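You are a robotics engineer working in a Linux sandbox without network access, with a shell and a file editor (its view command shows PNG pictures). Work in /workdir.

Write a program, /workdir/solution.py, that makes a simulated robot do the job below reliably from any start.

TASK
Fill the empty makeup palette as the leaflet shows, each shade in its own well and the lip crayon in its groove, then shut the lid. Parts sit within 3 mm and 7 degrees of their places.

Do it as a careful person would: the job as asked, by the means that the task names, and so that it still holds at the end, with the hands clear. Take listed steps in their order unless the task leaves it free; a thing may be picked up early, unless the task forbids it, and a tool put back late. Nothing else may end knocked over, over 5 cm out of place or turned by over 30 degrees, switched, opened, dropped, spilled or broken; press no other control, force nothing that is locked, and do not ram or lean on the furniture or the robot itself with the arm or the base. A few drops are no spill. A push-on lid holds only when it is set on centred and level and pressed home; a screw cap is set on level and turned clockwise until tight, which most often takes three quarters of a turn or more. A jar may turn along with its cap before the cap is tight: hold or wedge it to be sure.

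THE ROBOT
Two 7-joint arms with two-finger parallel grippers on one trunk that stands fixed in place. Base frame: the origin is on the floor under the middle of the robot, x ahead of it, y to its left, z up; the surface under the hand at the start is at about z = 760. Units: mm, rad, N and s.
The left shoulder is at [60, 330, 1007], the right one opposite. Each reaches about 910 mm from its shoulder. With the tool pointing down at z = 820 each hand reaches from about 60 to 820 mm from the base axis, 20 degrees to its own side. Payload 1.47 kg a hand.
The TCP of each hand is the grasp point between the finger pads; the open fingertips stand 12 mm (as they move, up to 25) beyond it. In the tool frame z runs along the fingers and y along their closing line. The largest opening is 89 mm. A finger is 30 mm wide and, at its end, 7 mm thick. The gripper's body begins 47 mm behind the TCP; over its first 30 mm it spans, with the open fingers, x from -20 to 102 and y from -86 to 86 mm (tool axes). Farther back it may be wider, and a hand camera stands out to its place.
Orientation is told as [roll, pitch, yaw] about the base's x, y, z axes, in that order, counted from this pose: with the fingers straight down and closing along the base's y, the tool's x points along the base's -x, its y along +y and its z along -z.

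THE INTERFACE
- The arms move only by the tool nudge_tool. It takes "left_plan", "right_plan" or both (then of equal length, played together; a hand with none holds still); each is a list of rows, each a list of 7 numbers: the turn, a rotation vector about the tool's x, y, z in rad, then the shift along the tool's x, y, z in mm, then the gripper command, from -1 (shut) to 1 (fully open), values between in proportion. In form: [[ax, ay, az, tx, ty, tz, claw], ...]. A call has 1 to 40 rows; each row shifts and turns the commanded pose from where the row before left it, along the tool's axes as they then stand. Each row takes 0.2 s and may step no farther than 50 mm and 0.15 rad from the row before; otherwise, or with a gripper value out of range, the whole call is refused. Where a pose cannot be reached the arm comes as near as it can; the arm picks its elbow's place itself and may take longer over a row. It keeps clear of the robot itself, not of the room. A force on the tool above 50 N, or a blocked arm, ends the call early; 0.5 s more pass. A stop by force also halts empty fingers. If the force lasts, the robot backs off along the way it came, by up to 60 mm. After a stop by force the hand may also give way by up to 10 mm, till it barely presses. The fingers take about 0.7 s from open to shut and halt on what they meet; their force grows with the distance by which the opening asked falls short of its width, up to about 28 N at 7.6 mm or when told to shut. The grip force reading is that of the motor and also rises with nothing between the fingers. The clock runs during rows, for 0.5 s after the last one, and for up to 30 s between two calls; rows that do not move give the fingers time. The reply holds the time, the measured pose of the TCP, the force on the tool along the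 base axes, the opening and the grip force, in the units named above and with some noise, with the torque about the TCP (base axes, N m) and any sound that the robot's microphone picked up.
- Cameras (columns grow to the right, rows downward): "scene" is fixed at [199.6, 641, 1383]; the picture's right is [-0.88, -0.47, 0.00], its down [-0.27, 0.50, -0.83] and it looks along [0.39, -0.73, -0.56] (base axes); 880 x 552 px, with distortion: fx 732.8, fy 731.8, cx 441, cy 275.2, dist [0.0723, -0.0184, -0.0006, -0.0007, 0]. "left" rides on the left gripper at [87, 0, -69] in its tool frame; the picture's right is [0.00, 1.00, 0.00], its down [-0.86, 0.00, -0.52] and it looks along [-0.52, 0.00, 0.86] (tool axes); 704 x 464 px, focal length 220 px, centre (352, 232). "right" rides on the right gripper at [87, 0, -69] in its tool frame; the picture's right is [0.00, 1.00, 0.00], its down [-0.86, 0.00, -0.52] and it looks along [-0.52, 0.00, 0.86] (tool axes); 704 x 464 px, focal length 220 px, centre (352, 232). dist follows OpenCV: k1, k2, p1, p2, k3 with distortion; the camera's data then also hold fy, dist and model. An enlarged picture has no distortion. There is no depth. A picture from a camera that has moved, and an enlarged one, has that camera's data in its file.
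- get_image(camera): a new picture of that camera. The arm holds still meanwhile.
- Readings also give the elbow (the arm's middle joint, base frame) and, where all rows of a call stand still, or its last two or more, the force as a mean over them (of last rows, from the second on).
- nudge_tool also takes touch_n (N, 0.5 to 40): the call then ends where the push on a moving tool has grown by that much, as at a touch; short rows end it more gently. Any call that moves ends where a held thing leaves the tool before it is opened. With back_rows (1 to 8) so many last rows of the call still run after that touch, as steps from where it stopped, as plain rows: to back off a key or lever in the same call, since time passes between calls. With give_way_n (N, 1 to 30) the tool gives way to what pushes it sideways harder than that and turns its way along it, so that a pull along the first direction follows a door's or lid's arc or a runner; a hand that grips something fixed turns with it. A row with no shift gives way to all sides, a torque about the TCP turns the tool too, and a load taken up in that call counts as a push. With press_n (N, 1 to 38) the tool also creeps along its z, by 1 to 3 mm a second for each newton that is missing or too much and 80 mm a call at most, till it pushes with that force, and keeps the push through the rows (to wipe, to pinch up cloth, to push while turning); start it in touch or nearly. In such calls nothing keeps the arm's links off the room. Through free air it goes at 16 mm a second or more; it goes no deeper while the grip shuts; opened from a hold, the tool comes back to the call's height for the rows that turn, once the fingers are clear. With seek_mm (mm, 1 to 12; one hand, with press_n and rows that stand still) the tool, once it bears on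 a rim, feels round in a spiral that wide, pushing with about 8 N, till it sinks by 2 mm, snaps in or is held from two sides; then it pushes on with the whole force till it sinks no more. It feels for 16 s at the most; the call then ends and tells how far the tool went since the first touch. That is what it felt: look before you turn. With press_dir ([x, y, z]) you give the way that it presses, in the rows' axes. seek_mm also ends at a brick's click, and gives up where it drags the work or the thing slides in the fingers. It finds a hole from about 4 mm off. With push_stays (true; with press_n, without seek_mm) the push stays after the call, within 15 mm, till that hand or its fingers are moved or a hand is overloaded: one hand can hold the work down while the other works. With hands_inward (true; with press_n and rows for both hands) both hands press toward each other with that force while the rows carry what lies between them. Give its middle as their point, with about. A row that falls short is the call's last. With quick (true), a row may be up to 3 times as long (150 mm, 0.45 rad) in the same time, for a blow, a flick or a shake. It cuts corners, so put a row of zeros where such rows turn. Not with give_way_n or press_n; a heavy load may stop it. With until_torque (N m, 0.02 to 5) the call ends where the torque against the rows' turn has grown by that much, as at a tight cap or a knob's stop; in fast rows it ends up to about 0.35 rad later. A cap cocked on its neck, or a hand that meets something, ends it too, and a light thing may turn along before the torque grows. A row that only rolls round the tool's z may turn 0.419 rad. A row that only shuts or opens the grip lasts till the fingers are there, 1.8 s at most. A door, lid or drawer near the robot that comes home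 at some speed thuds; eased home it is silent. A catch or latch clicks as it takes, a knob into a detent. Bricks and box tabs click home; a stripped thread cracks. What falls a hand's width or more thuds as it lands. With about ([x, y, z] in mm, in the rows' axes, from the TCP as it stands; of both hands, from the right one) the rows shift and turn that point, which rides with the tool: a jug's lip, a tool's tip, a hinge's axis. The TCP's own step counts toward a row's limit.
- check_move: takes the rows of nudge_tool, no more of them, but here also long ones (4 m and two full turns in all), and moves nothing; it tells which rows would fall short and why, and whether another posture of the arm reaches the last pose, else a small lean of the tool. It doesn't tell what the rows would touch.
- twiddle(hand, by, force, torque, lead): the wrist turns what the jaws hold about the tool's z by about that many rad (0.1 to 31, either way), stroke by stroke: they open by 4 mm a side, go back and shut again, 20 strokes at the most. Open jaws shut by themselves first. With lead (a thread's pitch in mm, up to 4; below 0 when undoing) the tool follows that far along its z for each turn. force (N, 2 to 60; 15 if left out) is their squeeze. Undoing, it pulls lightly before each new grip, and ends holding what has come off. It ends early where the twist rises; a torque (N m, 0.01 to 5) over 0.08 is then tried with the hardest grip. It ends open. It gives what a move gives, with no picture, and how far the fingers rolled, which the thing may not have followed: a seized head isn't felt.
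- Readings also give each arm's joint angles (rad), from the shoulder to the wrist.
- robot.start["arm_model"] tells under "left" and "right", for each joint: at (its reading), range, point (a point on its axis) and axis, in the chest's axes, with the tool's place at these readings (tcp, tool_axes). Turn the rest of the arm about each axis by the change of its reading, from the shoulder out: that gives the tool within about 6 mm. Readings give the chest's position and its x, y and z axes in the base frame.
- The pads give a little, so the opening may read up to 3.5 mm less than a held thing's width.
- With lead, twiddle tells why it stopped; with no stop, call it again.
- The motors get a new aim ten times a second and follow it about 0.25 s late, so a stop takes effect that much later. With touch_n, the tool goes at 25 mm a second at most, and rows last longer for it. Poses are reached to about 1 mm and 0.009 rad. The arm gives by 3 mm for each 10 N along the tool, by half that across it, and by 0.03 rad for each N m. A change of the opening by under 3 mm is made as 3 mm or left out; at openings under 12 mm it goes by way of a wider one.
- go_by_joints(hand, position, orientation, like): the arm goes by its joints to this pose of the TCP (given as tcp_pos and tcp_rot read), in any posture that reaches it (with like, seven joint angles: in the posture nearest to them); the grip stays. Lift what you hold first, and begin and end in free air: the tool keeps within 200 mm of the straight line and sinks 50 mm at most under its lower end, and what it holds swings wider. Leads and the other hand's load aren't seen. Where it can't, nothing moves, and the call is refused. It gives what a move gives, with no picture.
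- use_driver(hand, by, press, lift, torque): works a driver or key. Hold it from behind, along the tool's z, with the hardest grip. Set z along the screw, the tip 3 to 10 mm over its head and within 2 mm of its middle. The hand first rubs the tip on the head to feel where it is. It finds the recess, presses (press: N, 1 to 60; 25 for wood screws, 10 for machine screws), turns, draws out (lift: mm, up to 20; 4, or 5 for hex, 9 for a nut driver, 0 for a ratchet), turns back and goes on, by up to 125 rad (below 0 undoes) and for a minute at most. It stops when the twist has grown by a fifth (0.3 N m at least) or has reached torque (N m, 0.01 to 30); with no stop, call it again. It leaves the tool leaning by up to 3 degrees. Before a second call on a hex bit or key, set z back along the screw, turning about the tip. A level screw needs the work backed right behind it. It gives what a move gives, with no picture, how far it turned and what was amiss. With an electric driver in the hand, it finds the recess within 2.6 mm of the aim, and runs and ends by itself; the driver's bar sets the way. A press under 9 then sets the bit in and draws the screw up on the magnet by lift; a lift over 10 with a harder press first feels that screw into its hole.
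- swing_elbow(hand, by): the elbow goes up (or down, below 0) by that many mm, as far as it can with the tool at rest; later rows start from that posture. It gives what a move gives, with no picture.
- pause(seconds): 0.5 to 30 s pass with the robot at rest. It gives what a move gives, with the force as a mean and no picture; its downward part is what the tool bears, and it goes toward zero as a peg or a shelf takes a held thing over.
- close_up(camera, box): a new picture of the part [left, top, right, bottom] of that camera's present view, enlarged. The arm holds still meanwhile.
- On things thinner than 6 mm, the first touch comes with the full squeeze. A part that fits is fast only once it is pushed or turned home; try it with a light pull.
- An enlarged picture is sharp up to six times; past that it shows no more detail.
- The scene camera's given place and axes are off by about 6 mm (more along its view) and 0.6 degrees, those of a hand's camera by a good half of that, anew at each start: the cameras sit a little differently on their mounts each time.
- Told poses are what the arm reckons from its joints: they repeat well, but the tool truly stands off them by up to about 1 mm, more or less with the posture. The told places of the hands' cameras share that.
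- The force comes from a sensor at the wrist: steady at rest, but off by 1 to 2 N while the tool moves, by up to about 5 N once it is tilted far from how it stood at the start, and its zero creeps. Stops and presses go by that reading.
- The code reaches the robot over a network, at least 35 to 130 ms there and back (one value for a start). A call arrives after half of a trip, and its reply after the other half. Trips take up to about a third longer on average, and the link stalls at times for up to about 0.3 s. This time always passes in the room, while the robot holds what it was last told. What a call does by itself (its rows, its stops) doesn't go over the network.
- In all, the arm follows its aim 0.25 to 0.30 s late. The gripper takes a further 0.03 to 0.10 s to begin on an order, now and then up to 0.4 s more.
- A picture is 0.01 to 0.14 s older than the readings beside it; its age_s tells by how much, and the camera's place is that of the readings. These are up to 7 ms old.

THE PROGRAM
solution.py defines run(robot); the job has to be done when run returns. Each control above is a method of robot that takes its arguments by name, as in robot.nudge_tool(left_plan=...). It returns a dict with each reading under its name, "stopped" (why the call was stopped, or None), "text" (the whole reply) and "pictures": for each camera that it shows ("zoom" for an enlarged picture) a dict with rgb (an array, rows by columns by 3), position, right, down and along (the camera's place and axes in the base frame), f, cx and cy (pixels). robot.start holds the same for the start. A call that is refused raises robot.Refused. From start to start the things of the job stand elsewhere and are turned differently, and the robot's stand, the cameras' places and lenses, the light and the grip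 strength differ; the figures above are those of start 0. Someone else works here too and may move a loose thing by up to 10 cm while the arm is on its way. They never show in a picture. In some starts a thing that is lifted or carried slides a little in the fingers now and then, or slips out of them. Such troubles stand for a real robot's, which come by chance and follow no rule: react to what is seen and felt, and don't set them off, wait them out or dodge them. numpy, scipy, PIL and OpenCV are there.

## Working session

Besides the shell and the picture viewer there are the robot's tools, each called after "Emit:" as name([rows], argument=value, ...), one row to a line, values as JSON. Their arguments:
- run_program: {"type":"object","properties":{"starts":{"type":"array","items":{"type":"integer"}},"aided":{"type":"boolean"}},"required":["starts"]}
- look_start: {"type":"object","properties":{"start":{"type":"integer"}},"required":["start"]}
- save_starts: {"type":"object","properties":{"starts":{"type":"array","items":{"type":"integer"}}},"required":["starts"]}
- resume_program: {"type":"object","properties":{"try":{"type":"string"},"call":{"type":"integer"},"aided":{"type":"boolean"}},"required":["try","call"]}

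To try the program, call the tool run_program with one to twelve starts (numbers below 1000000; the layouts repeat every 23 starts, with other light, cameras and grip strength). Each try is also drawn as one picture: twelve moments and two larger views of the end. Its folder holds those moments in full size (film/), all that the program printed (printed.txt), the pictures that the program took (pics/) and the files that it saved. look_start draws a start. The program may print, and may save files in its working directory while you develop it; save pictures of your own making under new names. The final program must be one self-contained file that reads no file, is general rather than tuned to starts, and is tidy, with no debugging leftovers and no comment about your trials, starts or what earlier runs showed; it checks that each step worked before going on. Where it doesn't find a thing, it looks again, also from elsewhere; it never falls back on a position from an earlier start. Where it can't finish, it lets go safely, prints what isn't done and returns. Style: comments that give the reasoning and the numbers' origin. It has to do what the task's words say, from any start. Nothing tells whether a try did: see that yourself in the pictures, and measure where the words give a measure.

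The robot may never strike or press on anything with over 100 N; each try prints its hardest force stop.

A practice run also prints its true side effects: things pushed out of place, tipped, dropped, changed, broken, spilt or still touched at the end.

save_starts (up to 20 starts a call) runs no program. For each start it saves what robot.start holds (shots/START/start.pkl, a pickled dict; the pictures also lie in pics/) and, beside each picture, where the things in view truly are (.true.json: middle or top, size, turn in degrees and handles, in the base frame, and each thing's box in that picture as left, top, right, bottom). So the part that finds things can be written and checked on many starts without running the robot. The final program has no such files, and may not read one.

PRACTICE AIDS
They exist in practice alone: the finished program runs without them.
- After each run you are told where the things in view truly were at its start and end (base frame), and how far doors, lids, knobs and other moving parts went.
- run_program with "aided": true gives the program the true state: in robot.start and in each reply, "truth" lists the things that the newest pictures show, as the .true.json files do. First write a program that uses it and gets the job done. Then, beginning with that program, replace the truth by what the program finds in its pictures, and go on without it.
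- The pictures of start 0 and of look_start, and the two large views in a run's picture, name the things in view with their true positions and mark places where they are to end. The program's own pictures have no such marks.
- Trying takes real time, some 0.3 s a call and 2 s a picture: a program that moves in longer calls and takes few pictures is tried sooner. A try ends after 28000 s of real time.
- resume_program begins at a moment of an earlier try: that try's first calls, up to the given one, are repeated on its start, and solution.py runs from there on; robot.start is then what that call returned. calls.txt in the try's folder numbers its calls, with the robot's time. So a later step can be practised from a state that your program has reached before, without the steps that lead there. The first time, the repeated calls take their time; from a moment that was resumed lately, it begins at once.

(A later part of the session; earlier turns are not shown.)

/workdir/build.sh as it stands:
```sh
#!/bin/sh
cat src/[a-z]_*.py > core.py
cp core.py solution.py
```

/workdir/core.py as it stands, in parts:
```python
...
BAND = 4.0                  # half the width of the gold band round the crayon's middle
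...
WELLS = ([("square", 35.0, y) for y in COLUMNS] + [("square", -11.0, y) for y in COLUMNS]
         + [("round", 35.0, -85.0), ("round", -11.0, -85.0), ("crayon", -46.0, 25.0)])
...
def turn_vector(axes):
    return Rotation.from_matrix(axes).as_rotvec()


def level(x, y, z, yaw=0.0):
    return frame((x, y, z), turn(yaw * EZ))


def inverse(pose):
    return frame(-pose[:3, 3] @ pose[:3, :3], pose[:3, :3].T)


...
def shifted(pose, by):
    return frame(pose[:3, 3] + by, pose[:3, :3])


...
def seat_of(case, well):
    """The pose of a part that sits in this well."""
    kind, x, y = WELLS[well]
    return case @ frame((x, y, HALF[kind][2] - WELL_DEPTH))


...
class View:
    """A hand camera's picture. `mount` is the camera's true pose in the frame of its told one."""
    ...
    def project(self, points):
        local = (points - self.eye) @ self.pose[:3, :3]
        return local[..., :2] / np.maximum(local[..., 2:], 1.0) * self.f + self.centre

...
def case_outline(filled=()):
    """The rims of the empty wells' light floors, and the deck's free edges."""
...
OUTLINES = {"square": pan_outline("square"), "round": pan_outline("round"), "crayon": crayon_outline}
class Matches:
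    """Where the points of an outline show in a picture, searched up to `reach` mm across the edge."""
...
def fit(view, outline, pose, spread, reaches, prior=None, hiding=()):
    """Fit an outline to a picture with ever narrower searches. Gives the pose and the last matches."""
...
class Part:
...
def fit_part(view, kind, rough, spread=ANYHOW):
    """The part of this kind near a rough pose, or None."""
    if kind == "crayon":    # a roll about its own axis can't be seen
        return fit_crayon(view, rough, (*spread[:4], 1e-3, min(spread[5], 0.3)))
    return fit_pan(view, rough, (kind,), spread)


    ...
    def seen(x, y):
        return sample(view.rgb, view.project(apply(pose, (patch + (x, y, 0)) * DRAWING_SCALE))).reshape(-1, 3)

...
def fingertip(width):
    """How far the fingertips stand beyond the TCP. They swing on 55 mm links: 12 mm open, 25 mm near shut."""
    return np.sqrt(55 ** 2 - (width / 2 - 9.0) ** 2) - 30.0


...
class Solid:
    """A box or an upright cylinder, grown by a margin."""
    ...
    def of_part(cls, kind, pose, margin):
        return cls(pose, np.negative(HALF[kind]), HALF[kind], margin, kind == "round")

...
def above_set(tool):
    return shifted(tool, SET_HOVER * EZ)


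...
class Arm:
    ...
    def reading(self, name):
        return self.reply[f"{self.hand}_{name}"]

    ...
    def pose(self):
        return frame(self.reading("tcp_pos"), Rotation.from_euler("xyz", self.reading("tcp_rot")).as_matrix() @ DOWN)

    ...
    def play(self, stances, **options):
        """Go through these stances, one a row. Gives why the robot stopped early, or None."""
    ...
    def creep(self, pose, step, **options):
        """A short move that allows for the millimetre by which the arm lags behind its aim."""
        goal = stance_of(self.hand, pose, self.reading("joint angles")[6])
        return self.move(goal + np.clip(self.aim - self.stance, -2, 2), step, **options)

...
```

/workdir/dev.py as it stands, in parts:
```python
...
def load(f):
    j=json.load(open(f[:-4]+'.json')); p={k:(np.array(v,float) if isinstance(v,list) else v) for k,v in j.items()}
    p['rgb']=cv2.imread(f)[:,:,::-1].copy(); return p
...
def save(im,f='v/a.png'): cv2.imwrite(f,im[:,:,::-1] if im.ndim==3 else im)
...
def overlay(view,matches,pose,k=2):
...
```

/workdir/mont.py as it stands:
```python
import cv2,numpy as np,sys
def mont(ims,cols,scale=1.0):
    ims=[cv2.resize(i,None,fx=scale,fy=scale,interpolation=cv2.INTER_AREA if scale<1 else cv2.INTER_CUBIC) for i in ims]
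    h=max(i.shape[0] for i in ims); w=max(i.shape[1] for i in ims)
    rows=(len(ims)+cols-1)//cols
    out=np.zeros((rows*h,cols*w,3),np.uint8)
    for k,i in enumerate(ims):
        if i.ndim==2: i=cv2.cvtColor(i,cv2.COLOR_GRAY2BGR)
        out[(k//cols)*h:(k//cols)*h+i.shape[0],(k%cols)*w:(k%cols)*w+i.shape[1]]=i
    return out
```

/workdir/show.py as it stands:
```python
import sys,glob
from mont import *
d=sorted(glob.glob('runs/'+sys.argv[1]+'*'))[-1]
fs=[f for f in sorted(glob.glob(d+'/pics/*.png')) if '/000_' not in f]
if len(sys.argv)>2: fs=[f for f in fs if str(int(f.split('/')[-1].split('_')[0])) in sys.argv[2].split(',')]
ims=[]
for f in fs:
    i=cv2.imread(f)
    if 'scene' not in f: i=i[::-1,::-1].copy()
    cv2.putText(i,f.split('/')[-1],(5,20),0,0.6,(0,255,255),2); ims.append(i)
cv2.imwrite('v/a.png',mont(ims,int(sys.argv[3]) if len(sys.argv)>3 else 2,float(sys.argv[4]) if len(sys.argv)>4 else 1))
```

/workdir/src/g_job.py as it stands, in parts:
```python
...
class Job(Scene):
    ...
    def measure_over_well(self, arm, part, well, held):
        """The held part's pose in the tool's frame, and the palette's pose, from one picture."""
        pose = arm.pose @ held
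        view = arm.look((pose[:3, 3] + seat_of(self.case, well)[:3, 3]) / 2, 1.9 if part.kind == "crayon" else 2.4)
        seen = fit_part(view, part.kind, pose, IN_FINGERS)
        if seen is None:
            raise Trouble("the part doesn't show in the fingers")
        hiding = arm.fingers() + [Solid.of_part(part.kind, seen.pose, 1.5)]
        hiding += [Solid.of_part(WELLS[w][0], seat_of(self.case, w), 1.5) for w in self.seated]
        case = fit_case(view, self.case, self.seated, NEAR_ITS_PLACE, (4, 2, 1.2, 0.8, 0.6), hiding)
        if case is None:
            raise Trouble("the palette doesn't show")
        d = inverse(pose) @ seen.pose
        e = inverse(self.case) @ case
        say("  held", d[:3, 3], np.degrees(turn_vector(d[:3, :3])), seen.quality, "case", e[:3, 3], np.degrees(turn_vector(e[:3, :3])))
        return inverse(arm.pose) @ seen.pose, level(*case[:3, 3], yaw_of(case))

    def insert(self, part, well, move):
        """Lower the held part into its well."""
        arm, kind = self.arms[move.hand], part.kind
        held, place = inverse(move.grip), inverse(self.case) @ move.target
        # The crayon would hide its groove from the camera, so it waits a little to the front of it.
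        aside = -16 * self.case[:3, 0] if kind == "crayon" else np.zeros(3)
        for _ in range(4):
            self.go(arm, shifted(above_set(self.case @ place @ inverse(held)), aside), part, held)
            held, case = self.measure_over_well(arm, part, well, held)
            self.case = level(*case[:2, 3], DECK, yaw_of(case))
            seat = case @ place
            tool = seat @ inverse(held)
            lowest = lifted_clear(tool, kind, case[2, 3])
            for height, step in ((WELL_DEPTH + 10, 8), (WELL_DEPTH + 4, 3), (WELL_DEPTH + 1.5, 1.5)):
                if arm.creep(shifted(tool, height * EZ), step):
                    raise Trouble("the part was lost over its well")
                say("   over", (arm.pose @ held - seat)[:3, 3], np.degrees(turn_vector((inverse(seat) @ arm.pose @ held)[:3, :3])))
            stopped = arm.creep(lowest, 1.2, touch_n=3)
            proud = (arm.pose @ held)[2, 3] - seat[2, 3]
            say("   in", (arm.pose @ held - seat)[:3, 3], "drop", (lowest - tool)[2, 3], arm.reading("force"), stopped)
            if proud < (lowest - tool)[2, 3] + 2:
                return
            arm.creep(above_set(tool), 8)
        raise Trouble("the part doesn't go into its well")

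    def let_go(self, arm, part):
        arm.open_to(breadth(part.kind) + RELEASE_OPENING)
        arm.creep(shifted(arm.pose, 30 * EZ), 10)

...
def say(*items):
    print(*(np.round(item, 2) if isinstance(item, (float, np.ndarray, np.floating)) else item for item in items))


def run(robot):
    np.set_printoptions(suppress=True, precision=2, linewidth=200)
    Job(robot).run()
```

```bash
cd /workdir; cat runs/016_start0/printed.txt | head -120
```

```text
case [637.15 -20.78 780.  ] -0.01 [array([ 0.16, -2.32, -0.41]), array([-0.02,  2.03, -3.6 ])]
well 0 [ 731.26 -293.24  772.76] [167.06 147.95 129.14] direct 2.66 right
  take right [ 731.16 -291.3   772.48] change [ 0.4   1.67 -0.95] [-0.7  -0.73 -0.01] 3.0
  down [ 0.01  0.19 -0.47] None
  grip 30.1 [-0.1, -0.5, -0.2]
  held [ 0.45  0.13 -0.39] [ 0.31  0.26 -0.24] 2.88 case [-0.86  1.19 -0.07] [-0.17 -0.1   0.03]
   over [ 0.01 -0.22 15.71] [-0.15  0.15 -0.03]
   over [0.49 0.93 9.62] [ 0.08 -0.35 -0.02]
   over [-0.29  0.02  7.71] [-0.15  0.26 -0.06]
   in [-0.24 -0.33 -0.27] drop 0.0 [0.2, -0.4, -0.5] None
  seat [-0.33 -0.19 -0.21] [-0.67  0.19  0.15] 2.92
well 1 [468.35 164.23 772.61] [244.   224.08 127.52] direct 1.59 left
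  take left [468.22 164.71 772.85] change [-0.23  0.44  0.23] [-0.5   0.49 -0.07] 2.9
  down [0.36 0.21 0.58] None
  grip 30.1 [-0.2, 0.0, 0.1]
  held [ 0.19 -0.22 -0.43] [ 1.36 -0.13  0.04] 2.79 case [ 0.44 -1.15  0.1 ] [ 0.03 -0.14 -0.01]
   over [-0.62  0.42 16.11] [0.27 0.04 0.2 ]
   over [ 0.7  -0.5  10.72] [-0.13 -0.24 -0.08]
   over [ 0.28 -0.05  7.01] [ 0.27  0.1  -0.09]
   in [ 0.2  -0.    0.12] drop 0.0 [0.1, 0.1, 0.0] None
  seat [-0.02 -0.75  0.91] [0.12 0.01 0.03] 2.75
well 2 [ 528.92 -147.8   771.75] [162.33  97.24  66.06] direct 1.3 right
  take right [ 528.81 -147.86  772.96] change [ 0.09 -0.13  1.21] [0.96 0.86 0.26] 3.0
  down [-0.03  0.23 -0.03] None
  grip 30.1 [0.3, -0.3, 0.2]
  held [ 0.83  0.5  -0.11] [0.44 0.14 0.03] 2.9 case [1.02 0.14 0.13] [-0.01  0.05  0.  ]
   over [ 0.38 -0.01 16.19] [ 0.04 -0.03  0.12]
   over [ 0.18 -0.51  9.39] [ 0.04 -0.03  0.12]
   over [-0.42  0.49  7.69] [ 0.04 -0.03  0.12]
   in [0.22 0.07 0.19] drop 0.0 [0.4, -0.1, 0.7] None
  seat [-0.27 -0.79  0.85] [-0.6  -0.12 -0.24] 2.94
well 3 [474.26  97.24 772.64] [242.    87.33  95.47] direct 1.38 right
  take right [475.34  97.08 772.63] change [-0.09  1.09 -0.08] [-3.43 -1.72 -0.74] 3.0
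  down [-1.51  0.45 -1.  ] None
  grip 30.1 [0.5, 0.3, 2.0]
  held [0.78 1.5  0.45] [-0.15  0.12  0.11] 2.88 case [-0.28 -0.    0.42] [ 0.01  0.02 -0.01]
   over [ 0.98 -0.15 15.87] [-0.26 -0.51 -0.13]
   over [-0.92  0.08 10.06] [-0.03  0.24 -0.07]
   over [-0.22  0.58  7.96] [-0.03  0.24 -0.07]
   in [ 0.23 -0.02 -0.23] drop 0.0 [0.0, 0.2, 0.0] None
  seat [ 0.36 -0.6   1.  ] [-0.25  0.1   0.11] 2.88
well 4 [538.74  14.28 771.96] [112.71  64.   123.7 ] direct 1.2 left
  take left [538.45  14.29 772.6 ] change [-0.15 -0.26  0.63] [ 0.46 -1.13 -0.25] 3.0
  down [-0.48 -0.57 -0.17] None
  grip 30.1 [-0.2, 0.0, 0.1]
  held [0.05 0.71 0.41] [ 0.12  0.5  -0.31] 2.79 case [-0.72  0.08  0.45] [-0.07  0.03 -0.18]
   over [ 1.08  0.48 15.69] [0.11 0.33 0.16]
   over [-0.29 -0.23  9.98] [-0.28  0.1  -0.36]
   over [-0.22 -0.62  7.89] [-0.11 -0.36  0.16]
   in [0.08 0.31 0.29] drop 0.0 [-0.2, -0.1, -0.1] None
  seat [-0.23 -0.68  0.5 ] [-0.04 -0.05  0.45] 2.75
well 5 [570.47 241.31 773.7 ] [ 46.11  62.72 113.95] direct 1.27 left
  not there
well 5 [515.16 174.8  771.57] [ 83.69 116.46 194.98] direct 1.26 left
  take left [514.5  175.31 772.79] change [-0.27  0.76  1.25] [ 1.79 -0.17  0.59] 3.0
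  down [ 0.36  0.4  -0.56] None
  grip 30.1 [-0.3, 0.1, 0.1]
  held [-0.06  0.84 -1.12] [ 0.28 -0.44  0.36] 2.67 case [ 0.58 -1.03  1.1 ] [0.06 0.01 0.14]
   over [-0.8   0.28 15.7 ] [-0.17  0.19 -0.34]
   over [ 0.92  0.39 10.21] [0.29 0.36 0.17]
   over [-0.47 -0.32  7.3 ] [ 0.05 -0.33  0.18]
   in [-0.27 -0.74  3.9 ] drop 0.0 [0.2, 0.2, 0.5] stopped in row 6 (left hand): the force on the tool changed by as much as was asked; the commanded pose now lies on the row's line, as far along as the tool got
  held [ 0.29  0.41 -0.1 ] [ 0.02 -0.14  0.1 ] 2.56 case [0.23 0.03 0.9 ] [ 0.04  0.02 -0.02]
   over [ 0.37  0.26 16.8 ] [-0.15 -0.01 -0.16]
   over [-0.58 -0.11  9.6 ] [-0.09  0.1  -0.16]
   over [0.3  0.27 7.21] [0.31 0.33 0.3 ]
   in [ 0.03 -0.24  4.01] drop 0.0 [-0.1, 0.3, 0.2] stopped in row 7 (left hand): the force on the tool changed by as much as was asked; the commanded pose now lies on the row's line, as far along as the tool got
  held [-0.17 -0.49  0.3 ] [ 0.03  0.04 -0.08] 2.5 case [-0.26 -0.43  1.15] [0.03 0.02 0.04]
   over [ 0.26  0.08 17.05] [-0.17  0.09 -0.27]
   over [ 0.   -0.07  9.05] [-0.06  0.2   0.3 ]
   over [ 0.47 -0.06  7.45] [ 0.17 -0.37 -0.27]
   in [ 0.66 -0.47  3.85] drop 0.0 [-0.5, -0.1, 0.4] stopped in row 6 (left hand): the force on the tool changed by as much as was asked; the commanded pose now lies on the row's line, as far along as the tool got
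  held [-0.12  0.35 -0.13] [-0.02 -0.11 -0.01] 2.66 case [-0.27  0.38  0.97] [0.06 0.03 0.01]
   over [ 0.23  0.36 16.51] [ 0.04  0.38 -0.07]
   over [-0.13  0.2   9.6 ] [-0.08 -0.36 -0.01]
   over [-0.47  0.17  7.  ] [-0.37  0.15 -0.01]
   in [-0.09  0.79  3.41] drop 0.0 [-0.1, 0.5, 0.1] stopped in row 6 (left hand): the force on the tool changed by as much as was asked; the commanded pose now lies on the row's line, as far along as the tool got
Traceback (most recent call last):
  File "solution.py", line 1401, in run
    Job(robot).run()
    ~~~~~~~~~~~~~~^^
  File "solution.py", line 1390, in run
    self.fill(well)
    ~~~~~~~~~^^^^^^
  File "solution.py", line 1377, in fill
    self.insert(part, well, move)
    ~~~~~~~~~~~^^^^^^^^^^^^^^^^^^
  File "solution.py", line 1301, in insert
    raise Trouble("the part doesn't go into its well")
<run_path>.Trouble: the part doesn't go into its well
```

```bash
cd /workdir; ls runs/016_start0/pics | grep png | tail -12; python show.py 016 $(ls runs/016_start0/pics | grep png | tail -4 | cut -c1-3 | sed 's/^0*//' | paste -sd,) 2 1
```

```text
262_zoom.png
264_zoom.png
266_zoom.png
269_zoom.png
271_zoom.png
274_zoom.png
276_zoom.png
278_zoom.png
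285_zoom.png
292_zoom.png
300_zoom.png
307_zoom.png
```

View /workdir/v/a.png

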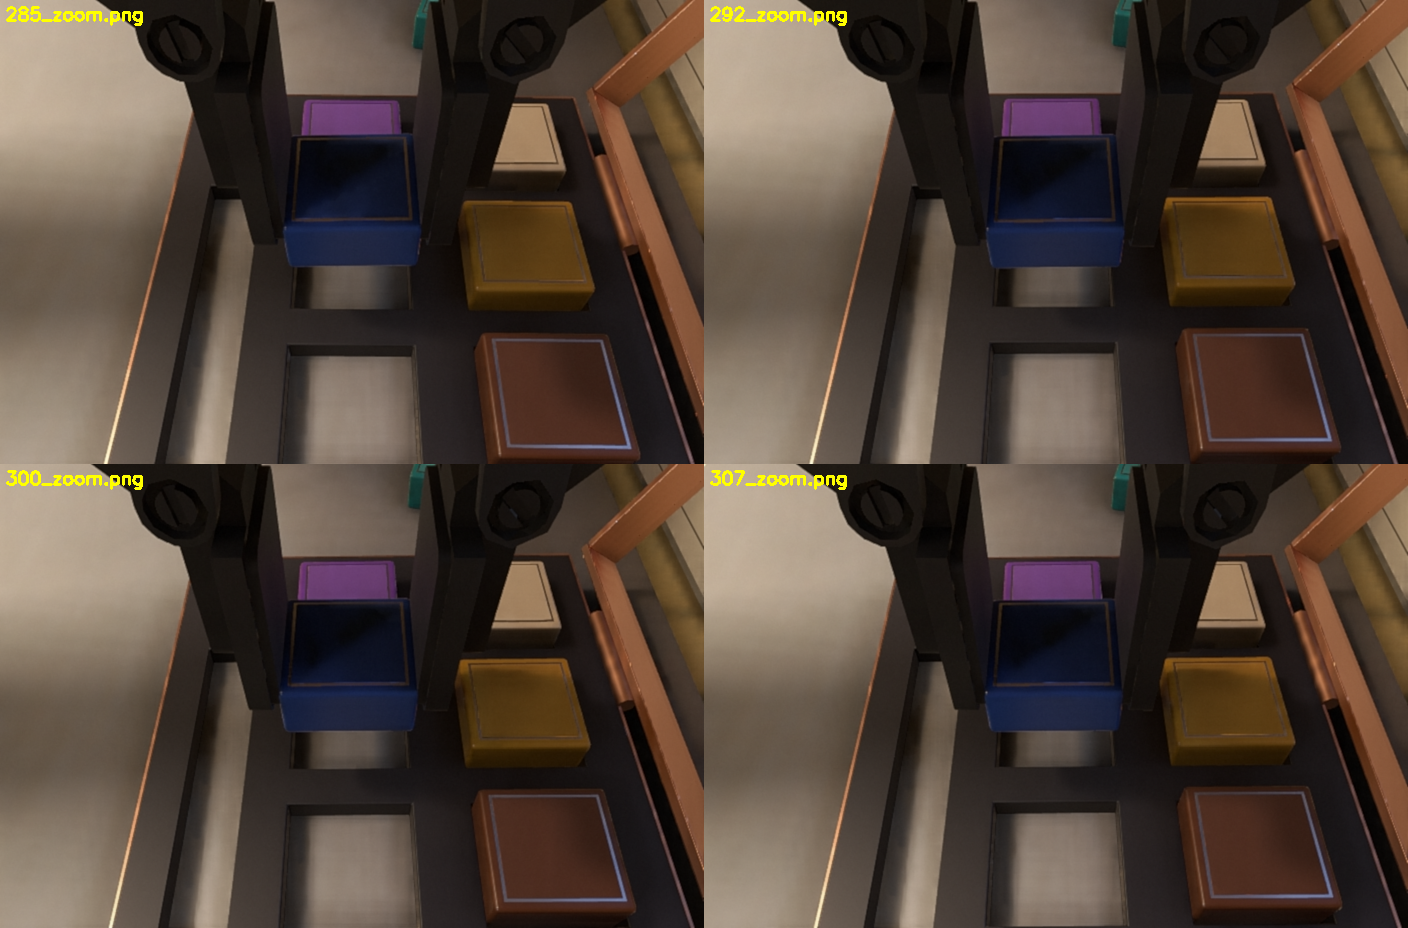

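```bash
cd /workdir; python - <<'E'
p='src/g_job.py'
s=open(p).read()
s=s.replace('''            if proud < (lowest - tool)[2, 3] + 2:
                return
            arm.creep(above_set(tool), 8)
''','''            if proud < (lowest - tool)[2, 3] + 2:
                return
            arm.play([arm.aim] * 2, press_n=4, seek_mm=3, press_dir=(-arm.pose[2, :3]).tolist())
            say("   seek", (arm.pose @ held - seat)[:3, 3], arm.reading("force"), arm.reply["time"], arm.reply["stopped"], arm.reply["text"][-400:])
            if (arm.pose @ held)[2, 3] - seat[2, 3] < (lowest - tool)[2, 3] + 1:
                return
            arm.creep(above_set(tool), 8)
''')
s=s.replace('''                say("   over", (arm.pose @ held - seat)[:3, 3], np.degrees(turn_vector((inverse(seat) @ arm.pose @ held)[:3, :3])))
''','')
s=s.replace('''arm.reading("force"), stopped)
            if proud''','''arm.reading("force"), bool(stopped))
            if proud''')
s=s.replace('''        d = inverse(pose) @ seen.pose
''','''        DUMP.append(dict(rgb=view.rgb.astype(np.uint8), told=view.told, vpose=view.pose, f=view.f, centre=view.centre, arm=arm.pose, width=arm.width,
                         hand=arm.hand, pose=pose, kind=part.kind, well=well, seated=list(self.seated), case0=self.case, case=case, seen=seen.pose))
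        d = inverse(pose) @ seen.pose
''')
s=s.replace('''def run(robot):
    np.set_printoptions(suppress=True, precision=2, linewidth=200)
    Job(robot).run()''','''DUMP = []


def run(robot):
    np.set_printoptions(suppress=True, precision=2, linewidth=200)
    try:
        Job(robot).run()
    finally:
        import pickle
        pickle.dump(DUMP, open("dump.pkl", "wb"))''')
open(p,'w').write(s)
E
./build.sh
```

```text
(no output)
```

Emit:
run_program(starts=[0])

```text
start 0: the program ran to its end; ended at 481 s after 303 calls; force stops 0; side effects: none; picture: runs/017_start0/film.png
truly, at the start (base frame, mm): refill case middle [637.0, -20.0, 773.0], turned -90.0 degrees; eyeshadow refill middle [731.0, -293.0, 773.0], turned -73.0 degrees; eyeshadow refill middle [468.0, 165.0, 773.0], turned 78.0 degrees; eyeshadow refill middle [528.0, -147.0, 773.0], turned 82.0 degrees; eyeshadow refill middle [474.0, 98.0, 773.0], turned 76.0 degrees; eyeshadow refill middle [538.0, 15.0, 773.0], turned -64.0 degrees; eyeshadow refill middle [570.0, 242.0, 773.0], turned 41.0 degrees; eyeshadow refill middle [668.0, 156.0, 773.0], turned -16.0 degrees; eyeshadow refill middle [721.0, -218.0, 773.0], turned -157.0 degrees; blush refill middle [664.0, 268.0, 769.0], turned -123.0 degrees; blush refill middle [458.0, -115.0, 771.0], turned -6.0 degrees; lip crayon middle [534.0, -250.0, 773.0], turned -24.0 degrees; project board middle [602.0, -20.0, 765.0], turned -90.0 degrees; refill case lid middle [746.0, -20.0, 833.0], turned to 120.0 degrees (shut 0.0, open 120.0)
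truly, at the end (base frame, mm): refill case middle [634.0, -26.0, 773.0], turned -90.0 degrees; eyeshadow refill middle [670.0, 63.0, 781.0], turned 0.0 degrees; eyeshadow refill middle [669.0, 21.0, 781.0], turned 0.0 degrees; eyeshadow refill middle [669.0, -21.0, 781.0], turned 90.0 degrees; eyeshadow refill middle [669.0, -64.0, 781.0], turned 90.0 degrees; eyeshadow refill middle [624.0, 63.0, 781.0], turned -90.0 degrees; eyeshadow refill middle [623.0, 20.0, 781.0], turned 0.0 degrees; eyeshadow refill middle [623.0, -22.0, 781.0], turned 0.0 degrees; eyeshadow refill middle [623.0, -64.0, 781.0], turned -180.0 degrees; blush refill middle [669.0, -111.0, 781.0], turned 147.0 degrees; blush refill middle [624.0, -110.0, 781.0], turned -5.0 degrees; lip crayon middle [589.0, -2.0, 781.0], turned -89.0 degrees; bangle middle [643.0, 413.0, 765.0], turned -77.0 degrees; swatch card middle [765.0, -460.0, 760.0], turned -84.0 degrees
truly, parts that move: refill case lid turns from 0 (shut) to 120 (open) degrees: 120 at the start, 120 to 120 on the way, 120 at the end; mirror light knob turns from 0 (shut) to 120 (open) degrees: 0 at the start, 0 to 0 on the way, 0 at the end; mirror head turns from 0 (shut) to 180 (open) degrees: 0 at the start, 0 to 0 on the way, 0 at the end
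t [0.62 1.01 0.1 ] [ 0.2   0.09 -0.17] 2.77
well 7 [ 721.56 -219.01  771.86] [61.3  95.43 45.47] direct 1.19 right
  take right [ 720.99 -219.49  772.44] change [0.72 0.21 0.57] [-0.04  0.42 -0.4 ] 3.0
  down [-0.4   1.   -0.52] None
  grip 30.1 [0.1, -0.1, 0.5]
  held [0.5  1.48 0.19] [-0.75  0.21 -0.07] 3.0 case [-0.75 -0.21  0.11] [-0.    0.04  0.02]
   in [ 0.08 -0.62  3.94] drop 0.0 [0.5, -0.2, 0.1] True
   seek [-2.93 -7.37 -0.68] [1.4, -0.1, 1.4] 348.7 stopped in row 2 (right hand): it sank and bears again, or is held from two sides; the commanded pose is now the measured one 6, -1.182]
right_elbow: [259.2, -219.9, 1199.0]
right joints allow a turn about the tool's z of: [4.712, -2.269]
the right tool went since the first touch: [-3.0, -7.0, 0.0]
chest position: [-0.0, -0.1, 1007.0]
chest axes: [[1.0, 0.0, 0.0], [0.0, 1.0, 0.0], [0.0, 0.0, 1.0]]
stopped in row 2 (right hand): it sank and bears again, or is held from two sides; the commanded pose is now the measured one
  seat [2.8  6.29 0.52] [-0.14  0.15  0.47] 2.93
well 8 [664.94 267.08 768.98] [159.94  78.9   87.46] direct 3.44 left
  take left [664.16 267.43 766.95] change [-0.9   0.45 -1.96] [8.37 1.58 0.  ] 2.85
  down [-0.08 -0.22 -0.88] None
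  grip 35.8 [-0.1, 0.2, -0.1]
  held [0.16 0.66 0.37] [ 1.21 -0.07 -0.  ] 2.81 case [-2.22 -5.4   0.3 ] [-0.06  0.01  0.22]
   in [ 0.19 -0.16 -0.14] drop 0.0 [-0.1, 0.2, -0.3] False
  seat [ 0.44 -0.52  0.31] [ 0.1  -0.12 -0.  ] 2.58
well 9 [ 459.05 -115.32  770.03] [254.5  254.46 197.88] direct 1.49 right
  take right [ 458.6  -115.9   771.31] change [ 0.59 -0.13  1.35] [-0.17  0.34 -0.  ] 2.94
  down [0.18 0.3  0.22] None
  grip 35.5 [0.8, 0.1, 0.0]
  held [ 0.85  0.15 -0.24] [0.7  0.27 0.  ] 2.85 case [ 0.87 -0.24 -0.02] [-0.03  0.01  0.42]
   in [0.46 0.69 0.02] drop 0.0 [0.5, -0.1, 0.4] False
  seat [-0.81  0.44  0.17] [-0.11  0.14  0.  ] 2.77
well 10 [ 535.22 -250.98  769.29] None direct 3.06 right
  not there
well 10 [ 547.33 -256.37  767.14] None direct 3.28 right
  not there
well 10 [ 535.09 -250.7   769.89] None direct 3.06 right
  not there
well 10 [ 534.86 -250.57  771.47] None direct 3.05 right
  take right [ 533.15 -249.53  772.64] change [0.26 1.98 1.19] [ 0.22 -0.   -0.37] 2.5
  down [-0.23  0.67 -0.  ] None
  grip 13.4 [0.6, 0.2, 0.3]
  held [ 0.73  0.45 -0.39] [ 0.76  0.   -0.22] 2.58 case [0.99 1.17 0.08] [ 0.    0.01 -0.07]
   in [-0.56  0.1   1.86] drop 1.91 [0.1, 1.9, -0.2] False
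  seat [-0.65  0.37 -0.83] [-0.07 -0.    0.27] 2.67
```

```bash
cd /workdir; grep -v "down\|grip" runs/017_start0/printed.txt | cut -c1-330 | head -90
```

```text
case [637.03 -20.74 780.  ] 0.02 [array([ 0.22, -2.17, -0.47]), array([-0.01,  1.92, -3.57])]
well 0 [ 731.31 -293.09  771.88] [195.25 170.55 145.57] direct 2.65 right
  take right [ 731.   -291.59  772.53] change [0.16 1.66 0.08] [-0.93 -0.44 -0.03] 3.0
  held [ 0.17 -0.88 -1.14] [ 0.77  0.32 -0.57] 2.92 case [-0.68  0.97 -0.34] [-0.16 -0.05 -0.05]
   in [ 0.14 -0.06  0.43] drop 0.0 [0.4, -0.2, -0.4] False
  seat [ 0.08  0.23 -0.27] [-1.06  0.11  0.54] 2.84
well 1 [469.41 164.19 771.84] [246.44 227.   129.51] direct 1.59 left
  take left [468.11 164.54 772.91] change [-1.33  0.06  1.08] [-0.07  0.3   0.25] 2.9
  held [ 0.14 -0.12 -1.33] [ 1.07  0.12 -0.02] 2.73 case [ 0.51 -0.97 -0.06] [ 0.02 -0.11  0.07]
   in [0.09 0.24 1.66] drop 0.0 [2.7, 0.1, 0.4] False
  seat [-0.24 -0.8   0.94] [0.06 0.13 0.02] 2.81
well 2 [ 528.91 -147.42  771.6 ] [162.3   96.66  65.79] direct 1.31 right
  take right [ 528.81 -147.82  772.95] change [ 0.42 -0.08  1.35] [0.9  0.74 0.12] 3.0
  held [ 0.65 -0.62  0.76] [0.35 0.09 0.12] 2.9 case [0.41 0.07 0.06] [ 0.02  0.07 -0.  ]
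   in [ 0.24  0.34 -0.08] drop 0.0 [0.6, 0.2, 0.0] False
  seat [-0.46 -0.59  0.85] [-0.65 -0.11 -0.17] 2.94
well 3 [476.14  96.51 770.95] [244.31  88.25  96.67] direct 1.31 right
  take right [474.92  97.05 772.7 ] change [-0.25 -1.32  1.74] [ 0.26 -0.41  0.12] 3.0
  held [0.86 0.57 0.32] [-0.01  0.14  0.25] 2.9 case [ 0.   -0.15  0.04] [0.03 0.02 0.01]
   in [ 0.12 -0.65  0.71] drop 0.0 [1.0, -0.1, -0.5] True
  seat [ 0.3  -0.53  0.85] [-0.48  0.02  0.  ] 2.92
well 4 [538.75  14.47 771.87] [112.33  63.7  122.91] direct 1.2 left
  take left [537.47  14.15 772.95] change [0.28 1.3  1.07] [-0.37  0.12 -0.03] 2.9
  held [-0.16  0.08  0.71] [ 0.7   0.03 -0.24] 2.54 case [-0.17  0.08  0.71] [-0.06  0.08 -0.21]
   in [-0.5   0.42  0.03] drop 0.01 [-0.6, -0.5, -0.4] False
  seat [ 0.44  0.43 -0.13] [ 0.51 -0.15  0.07] 2.56
well 5 [571.17 240.79 772.32] [ 50.89  68.28 122.91] direct 1.26 left
  take left [569.77 241.85 772.25] change [-0.37  1.71 -0.06] [ 0.34 -0.04  0.06] 3.0
  held [ 0.31 -0.17 -0.6 ] [-0.25 -0.33  0.27] 2.62 case [ 0.17 -0.63  0.87] [ 0.03  0.01 -0.01]
   in [0.34 0.57 4.07] drop 0.0 [0.0, 0.4, 0.3] True
   seek [-0.14  1.44 -1.53] [-0.2, 0.3, 0.0] 286.4 stopped in row 2 (left hand): it sank and bears again, or is held from two sides; the commanded pose is now the measured one .288, -2.395]
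right_elbow: [-23.0, -377.9, 1289.1]
left joints allow a turn about the tool's z of: [2.443, -4.363]
the left tool went since the first touch: [-0.6, 0.8, -5.3]
chest position: [-0.0, -0.1, 1007.0]
chest axes: [[1.0, 0.0, 0.0], [0.0, 1.0, 0.0], [0.0, 0.0, 1.0]]
stopped in row 2 (left hand): it sank and bears again, or is held from two sides; the commanded pose is now the measured one
  seat [-0.67 -0.11  0.49] [-0.33 -0.07 -0.51] 2.75
well 6 [669.51 155.08 771.98] [ 45.   103.04  92.03] direct 1.15 left
  take left [667.98 154.04 772.  ] change [1.2  1.41 0.04] [ 0.99 -0.31 -0.41] 2.98
  held [ 0.06 -0.04  1.33] [0.55 0.05 0.05] 3.0 case [-0.31  0.83  0.68] [-0.12 -0.01  0.04]
   in [ 0.47 -0.76  4.48] drop 0.59 [-0.4, 0.2, -0.1] True
   seek [-0.84 -1.86 -0.52] [-0.2, 0.3, 0.8] 312.3 stopped in row 2 (left hand): it sank and bears again, or is held from two sides; the commanded pose is now the measured one 288, -2.395]
right_elbow: [-23.0, -377.9, 1289.1]
left joints allow a turn about the tool's z of: [5.585, -1.222]
the left tool went since the first touch: [-1.4, -1.1, -5.1]
chest position: [-0.0, -0.1, 1007.0]
chest axes: [[1.0, 0.0, 0.0], [0.0, 1.0, 0.0], [0.0, 0.0, 1.0]]
stopped in row 2 (left hand): it sank and bears again, or is held from two sides; the commanded pose is now the measured one
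  seat [0.62 1.01 0.1 ] [ 0.2   0.09 -0.17] 2.77
well 7 [ 721.56 -219.01  771.86] [61.3  95.43 45.47] direct 1.19 right
  take right [ 720.99 -219.49  772.44] change [0.72 0.21 0.57] [-0.04  0.42 -0.4 ] 3.0
  held [0.5  1.48 0.19] [-0.75  0.21 -0.07] 3.0 case [-0.75 -0.21  0.11] [-0.    0.04  0.02]
   in [ 0.08 -0.62  3.94] drop 0.0 [0.5, -0.2, 0.1] True
   seek [-2.93 -7.37 -0.68] [1.4, -0.1, 1.4] 348.7 stopped in row 2 (right hand): it sank and bears again, or is held from two sides; the commanded pose is now the measured one 6, -1.182]
right_elbow: [259.2, -219.9, 1199.0]
right joints allow a turn about the tool's z of: [4.712, -2.269]
the right tool went since the first touch: [-3.0, -7.0, 0.0]
chest position: [-0.0, -0.1, 1007.0]
chest axes: [[1.0, 0.0, 0.0], [0.0, 1.0, 0.0], [0.0, 0.0, 1.0]]
stopped in row 2 (right hand): it sank and bears again, or is held from two sides; the commanded pose is now the measured one
  seat [2.8  6.29 0.52] [-0.14  0.15  0.47] 2.93
well 8 [664.94 267.08 768.98] [159.94  78.9   87.46] direct 3.44 left
  take left [664.16 267.43 766.95] change [-0.9   0.45 -1.96] [8.37 1.58 0.  ] 2.85
  held [0.16 0.66 0.37] [ 1.21 -0.07 -0.  ] 2.81 case [-2.22 -5.4   0.3 ] [-0.06  0.01  0.22]
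   in [ 0.19 -0.16 -0.14] drop 0.0 [-0.1, 0.2, -0.3] False
  seat [ 0.44 -0.52  0.31] [ 0.1  -0.12 -0.  ] 2.58
well 9 [ 459.05 -115.32  770.03] [254.5  254.46 197.88] direct 1.49 right
  take right [ 458.6  -115.9   771.31] change [ 0.59 -0.13  1.35] [-0.17  0.34 -0.  ] 2.94
  held [ 0.85  0.15 -0.24] [0.7  0.27 0.  ] 2.85 case [ 0.87 -0.24 -0.02] [-0.03  0.01  0.42]
   in [0.46 0.69 0.02] drop 0.0 [0.5, -0.1, 0.4] False
  seat [-0.81  0.44  0.17] [-0.11  0.14  0.  ] 2.77
well 10 [ 535.22 -250.98  769.29] None direct 3.06 right
  not there
well 10 [ 547.33 -256.37  767.14] None direct 3.28 right
  not there
well 10 [ 535.09 -250.7   769.89] None direct 3.06 right
  not there
well 10 [ 534.86 -250.57  771.47] None direct 3.05 right
  take right [ 533.15 -249.53  772.64] change [0.26 1.98 1.19] [ 0.22 -0.   -0.37] 2.5
  held [ 0.73  0.45 -0.39] [ 0.76  0.   -0.22] 2.58 case [0.99 1.17 0.08] [ 0.    0.01 -0.07]
   in [-0.56  0.1   1.86] drop 1.91 [0.1, 1.9, -0.2] False
  seat [-0.65  0.37 -0.83] [-0.07 -0.    0.27] 2.67
```

```bash
cd /workdir; cat > t_dump.py <<'E'
import sys,pickle,glob
from dev import *
from core import *
np.set_printoptions(suppress=True,precision=2,linewidth=200)
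def view_of(d):
    t=d['told']
    v=View(dict(rgb=d['rgb'],position=t[:3,3],right=t[:3,0],down=t[:3,1],along=t[:3,2],f=d['f'],cx=d['centre'][0]+.5,cy=d['centre'][1]+.5),inverse(t)@d['vpose'])
    return v
def hiding_of(d):
    inner,tip=d['width']/2,fingertip(d['width'])
    h=[Solid(d['arm'], (-16, low, -45), (16, low + 14, tip), 1.5) for low in (inner, -inner - 14)]
    h+=[Solid.of_part(d['kind'],d['seen'],1.5)]
    h+=[Solid.of_part(WELLS[w][0], seat_of(d['case0'], w), 1.5) for w in d['seated']]
    return h
if __name__=='__main__':
    D=pickle.load(open(glob.glob(f'runs/{sys.argv[1]}*/dump.pkl')[0],'rb'))
    ims=[]
    for i in map(int,sys.argv[2].split(',')):
        d=D[i]; v=view_of(d)
        m=Matches(v,case_outline(d['seated']),d['case'],1.0,hiding_of(d))
        a=overlay(v,m,d['case'])
        m2=Matches(v,OUTLINES[d['kind']],d['seen'],1.0)
        b=overlay(v,m2,d['seen'])
        base=cv2.resize(v.rgb.astype(np.uint8),None,fx=2,fy=2,interpolation=cv2.INTER_CUBIC)[::-1,::-1]
        a=np.where((b!=base).any(-1,keepdims=True),b,a)
        ims.append(a)
    save(np.vstack(ims))
E
python t_dump.py 017 5
```

```text
(no output)
```

View /workdir/v/a.png

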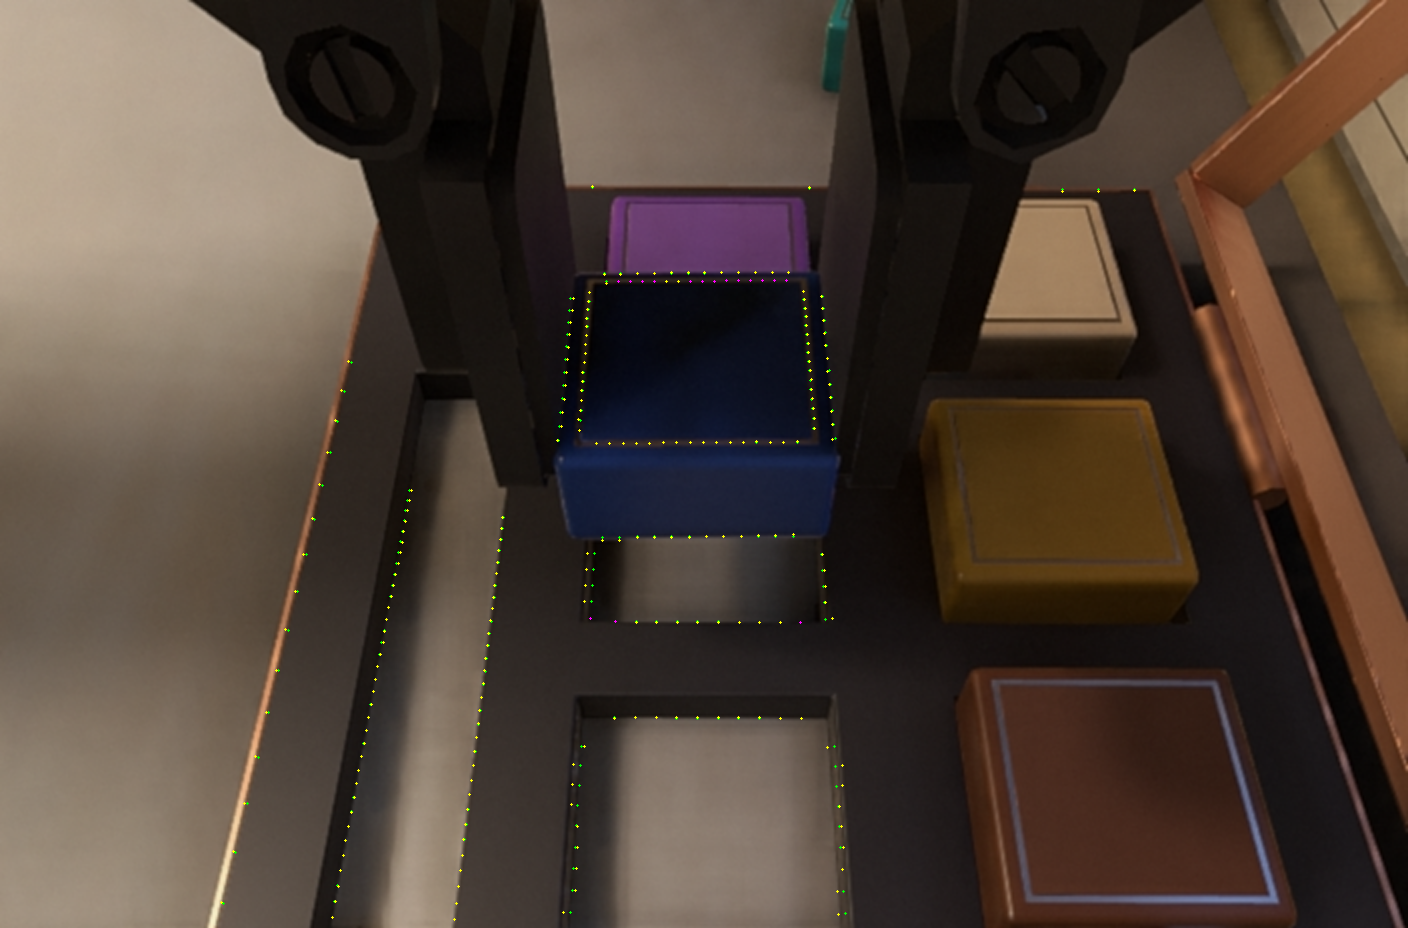

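```bash
cd /workdir; ls runs/017_start0/pics | grep png | tail -22 | paste -sd' '; python show.py 017 $(ls runs/017_start0/pics | grep png | tail -16 | cut -c1-3 | sed 's/^0*//' | paste -sd,) 4 0.5
```

```text
259_zoom.png 268_zoom.png 272_zoom.png 279_zoom.png 286_zoom.png 290_zoom.png 296_zoom.png 303_zoom.png 306_zoom.png 309_zoom.png 311_zoom.png 313_zoom.png 316_zoom.png 318_zoom.png 320_zoom.png 322_zoom.png 324_zoom.png 326_zoom.png 328_zoom.png 331_zoom.png 337_zoom.png 344_zoom.png
```

View /workdir/v/a.png

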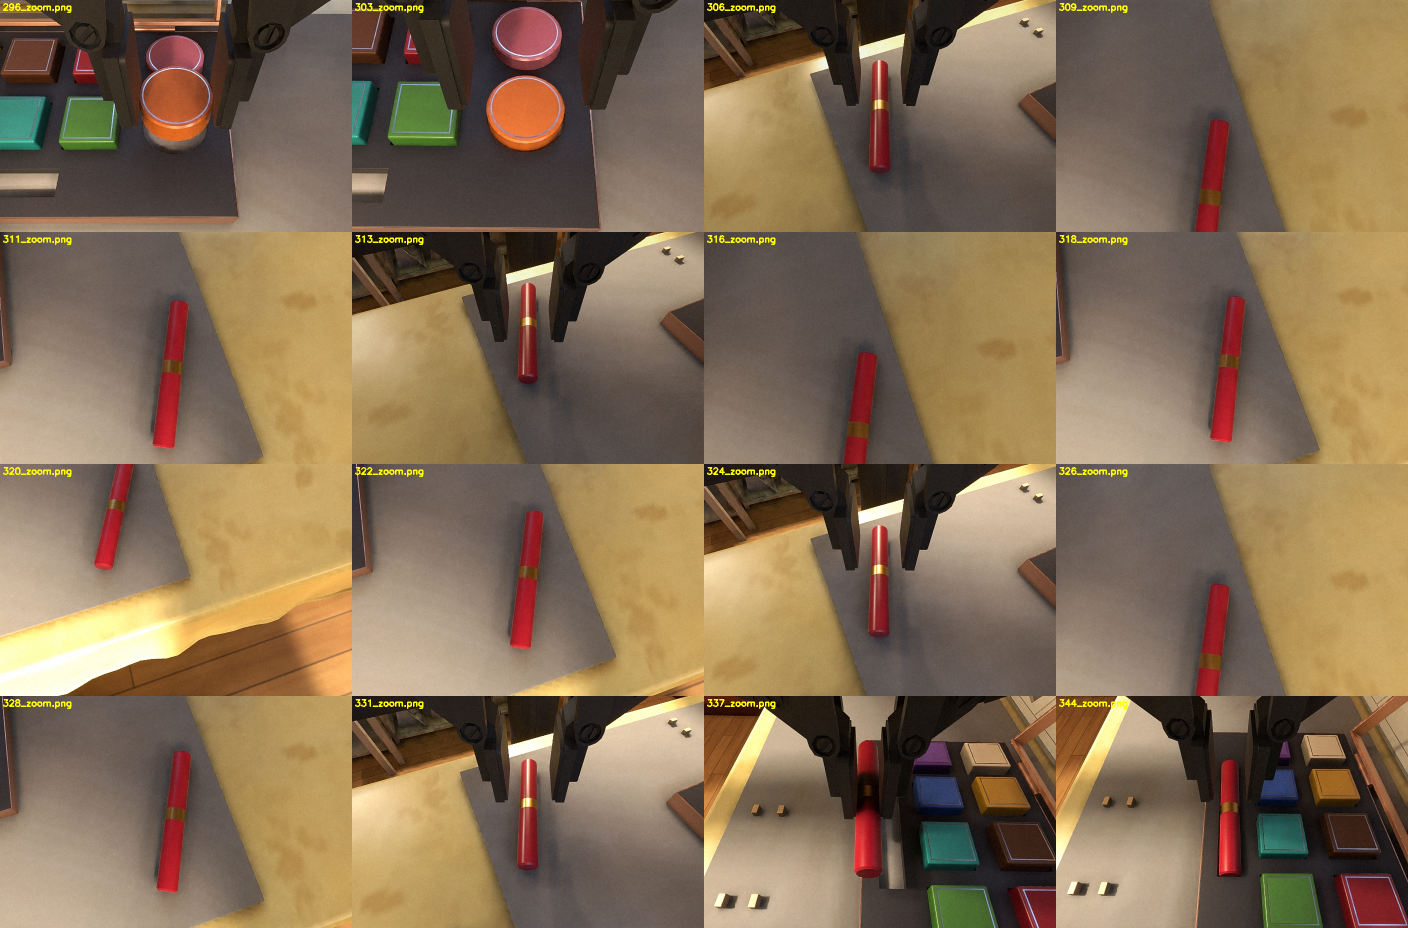

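```bash
cd /workdir; cat t_cr.py | head -40; cat > t_cr2.py <<'E'
import pickle
from dev import *
from core import *
np.set_printoptions(suppress=True,precision=2,linewidth=200)
D=pickle.load(open('runs/017_start0/dump.pkl','rb'))
mount=[inverse(d['told'])@d['vpose'] for d in D if d['hand']=='right'][0]
true=level(534,-250,773,np.radians(-24+90))
ims=[]
for n in (306,311,313,318,324,331):
    v=View(load(f'runs/017_start0/pics/{n}_zoom.png'),mount)
    rough=shifted(true,(1,-1,-3.5))
    pose,m=fit(v,crayon_outline,rough,(20,20,8,.3,1e-3,.3),(5,3,2,1.2,.8,.6))
    hits=m.hits(pose); along=np.abs(m.points[:,1]); band,end=np.isclose(along,BAND),along>45.5
    print(n,(inverse(true)@pose)[:3,3],np.degrees(turn_vector((inverse(true)@pose)[:3,:3])),hits[~band&~end].mean().round(2),hits[band].mean().round(2),hits[end].sum(),end.sum(),fit_part(v,'crayon',rough) is not None)
    im=overlay(v,m,pose,3); c=np.array(im.shape[1::-1])-v.project(true[:3,3])*3
    ims.append(im[int(max(c[1]-480,0)):,int(c[0]-115):int(c[0]+115)][:950])
h=min(i.shape[0] for i in ims)
save(np.hstack([i[:h] for i in ims]))
E
python t_cr2.py
```

```text
from core import *
from dev import *
np.set_printoptions(suppress=True,precision=2,linewidth=170)
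M=pickle.load(open('cal.pkl','rb')); ims=[]
for s in range(13):
    for m in data(s)['meta']:
        if m['tag']=='part' and 'crayon' in m['thing']['name']:
            t=m['thing']; v=View(m['pic'],M[s][1][m['hand']]); p=search_crayon(v,t['centre'][:2],(30,30))
            if p is None: print(s,'none',end=' | '); ims.append(m['pic']['rgb'][::-1,::-1]); continue
            print(s,p.pose[:3,3]-t['centre'],p.quality.round(2),end=' | ')
            if s in(0,8,9): ims.append(overlay(v,Matches(v,crayon_outline,p.pose,.8),p.pose,2)[232:696,352:1056])
save(mont(ims,2))
306 [  0.71   6.54 -16.5 ] [19.55 -0.    1.09] 0.61 0.59 18 22 True
311 [-0.17 -0.42 -0.4 ] [0.03 0.   0.09] 0.53 1.0 22 22 False
313 [  0.84  13.49 -20.73] [18.14  0.    0.99] 0.55 0.64 20 22 False
318 [-0.5  -0.54 -1.04] [-0.3   0.    0.16] 0.64 1.0 22 22 True
324 [  0.65   6.57 -16.4 ] [19.44 -0.    0.94] 0.69 0.5 20 22 False
331 [  0.52   6.8  -17.04] [19.7   0.    0.84] 0.62 0.59 20 22 True
```

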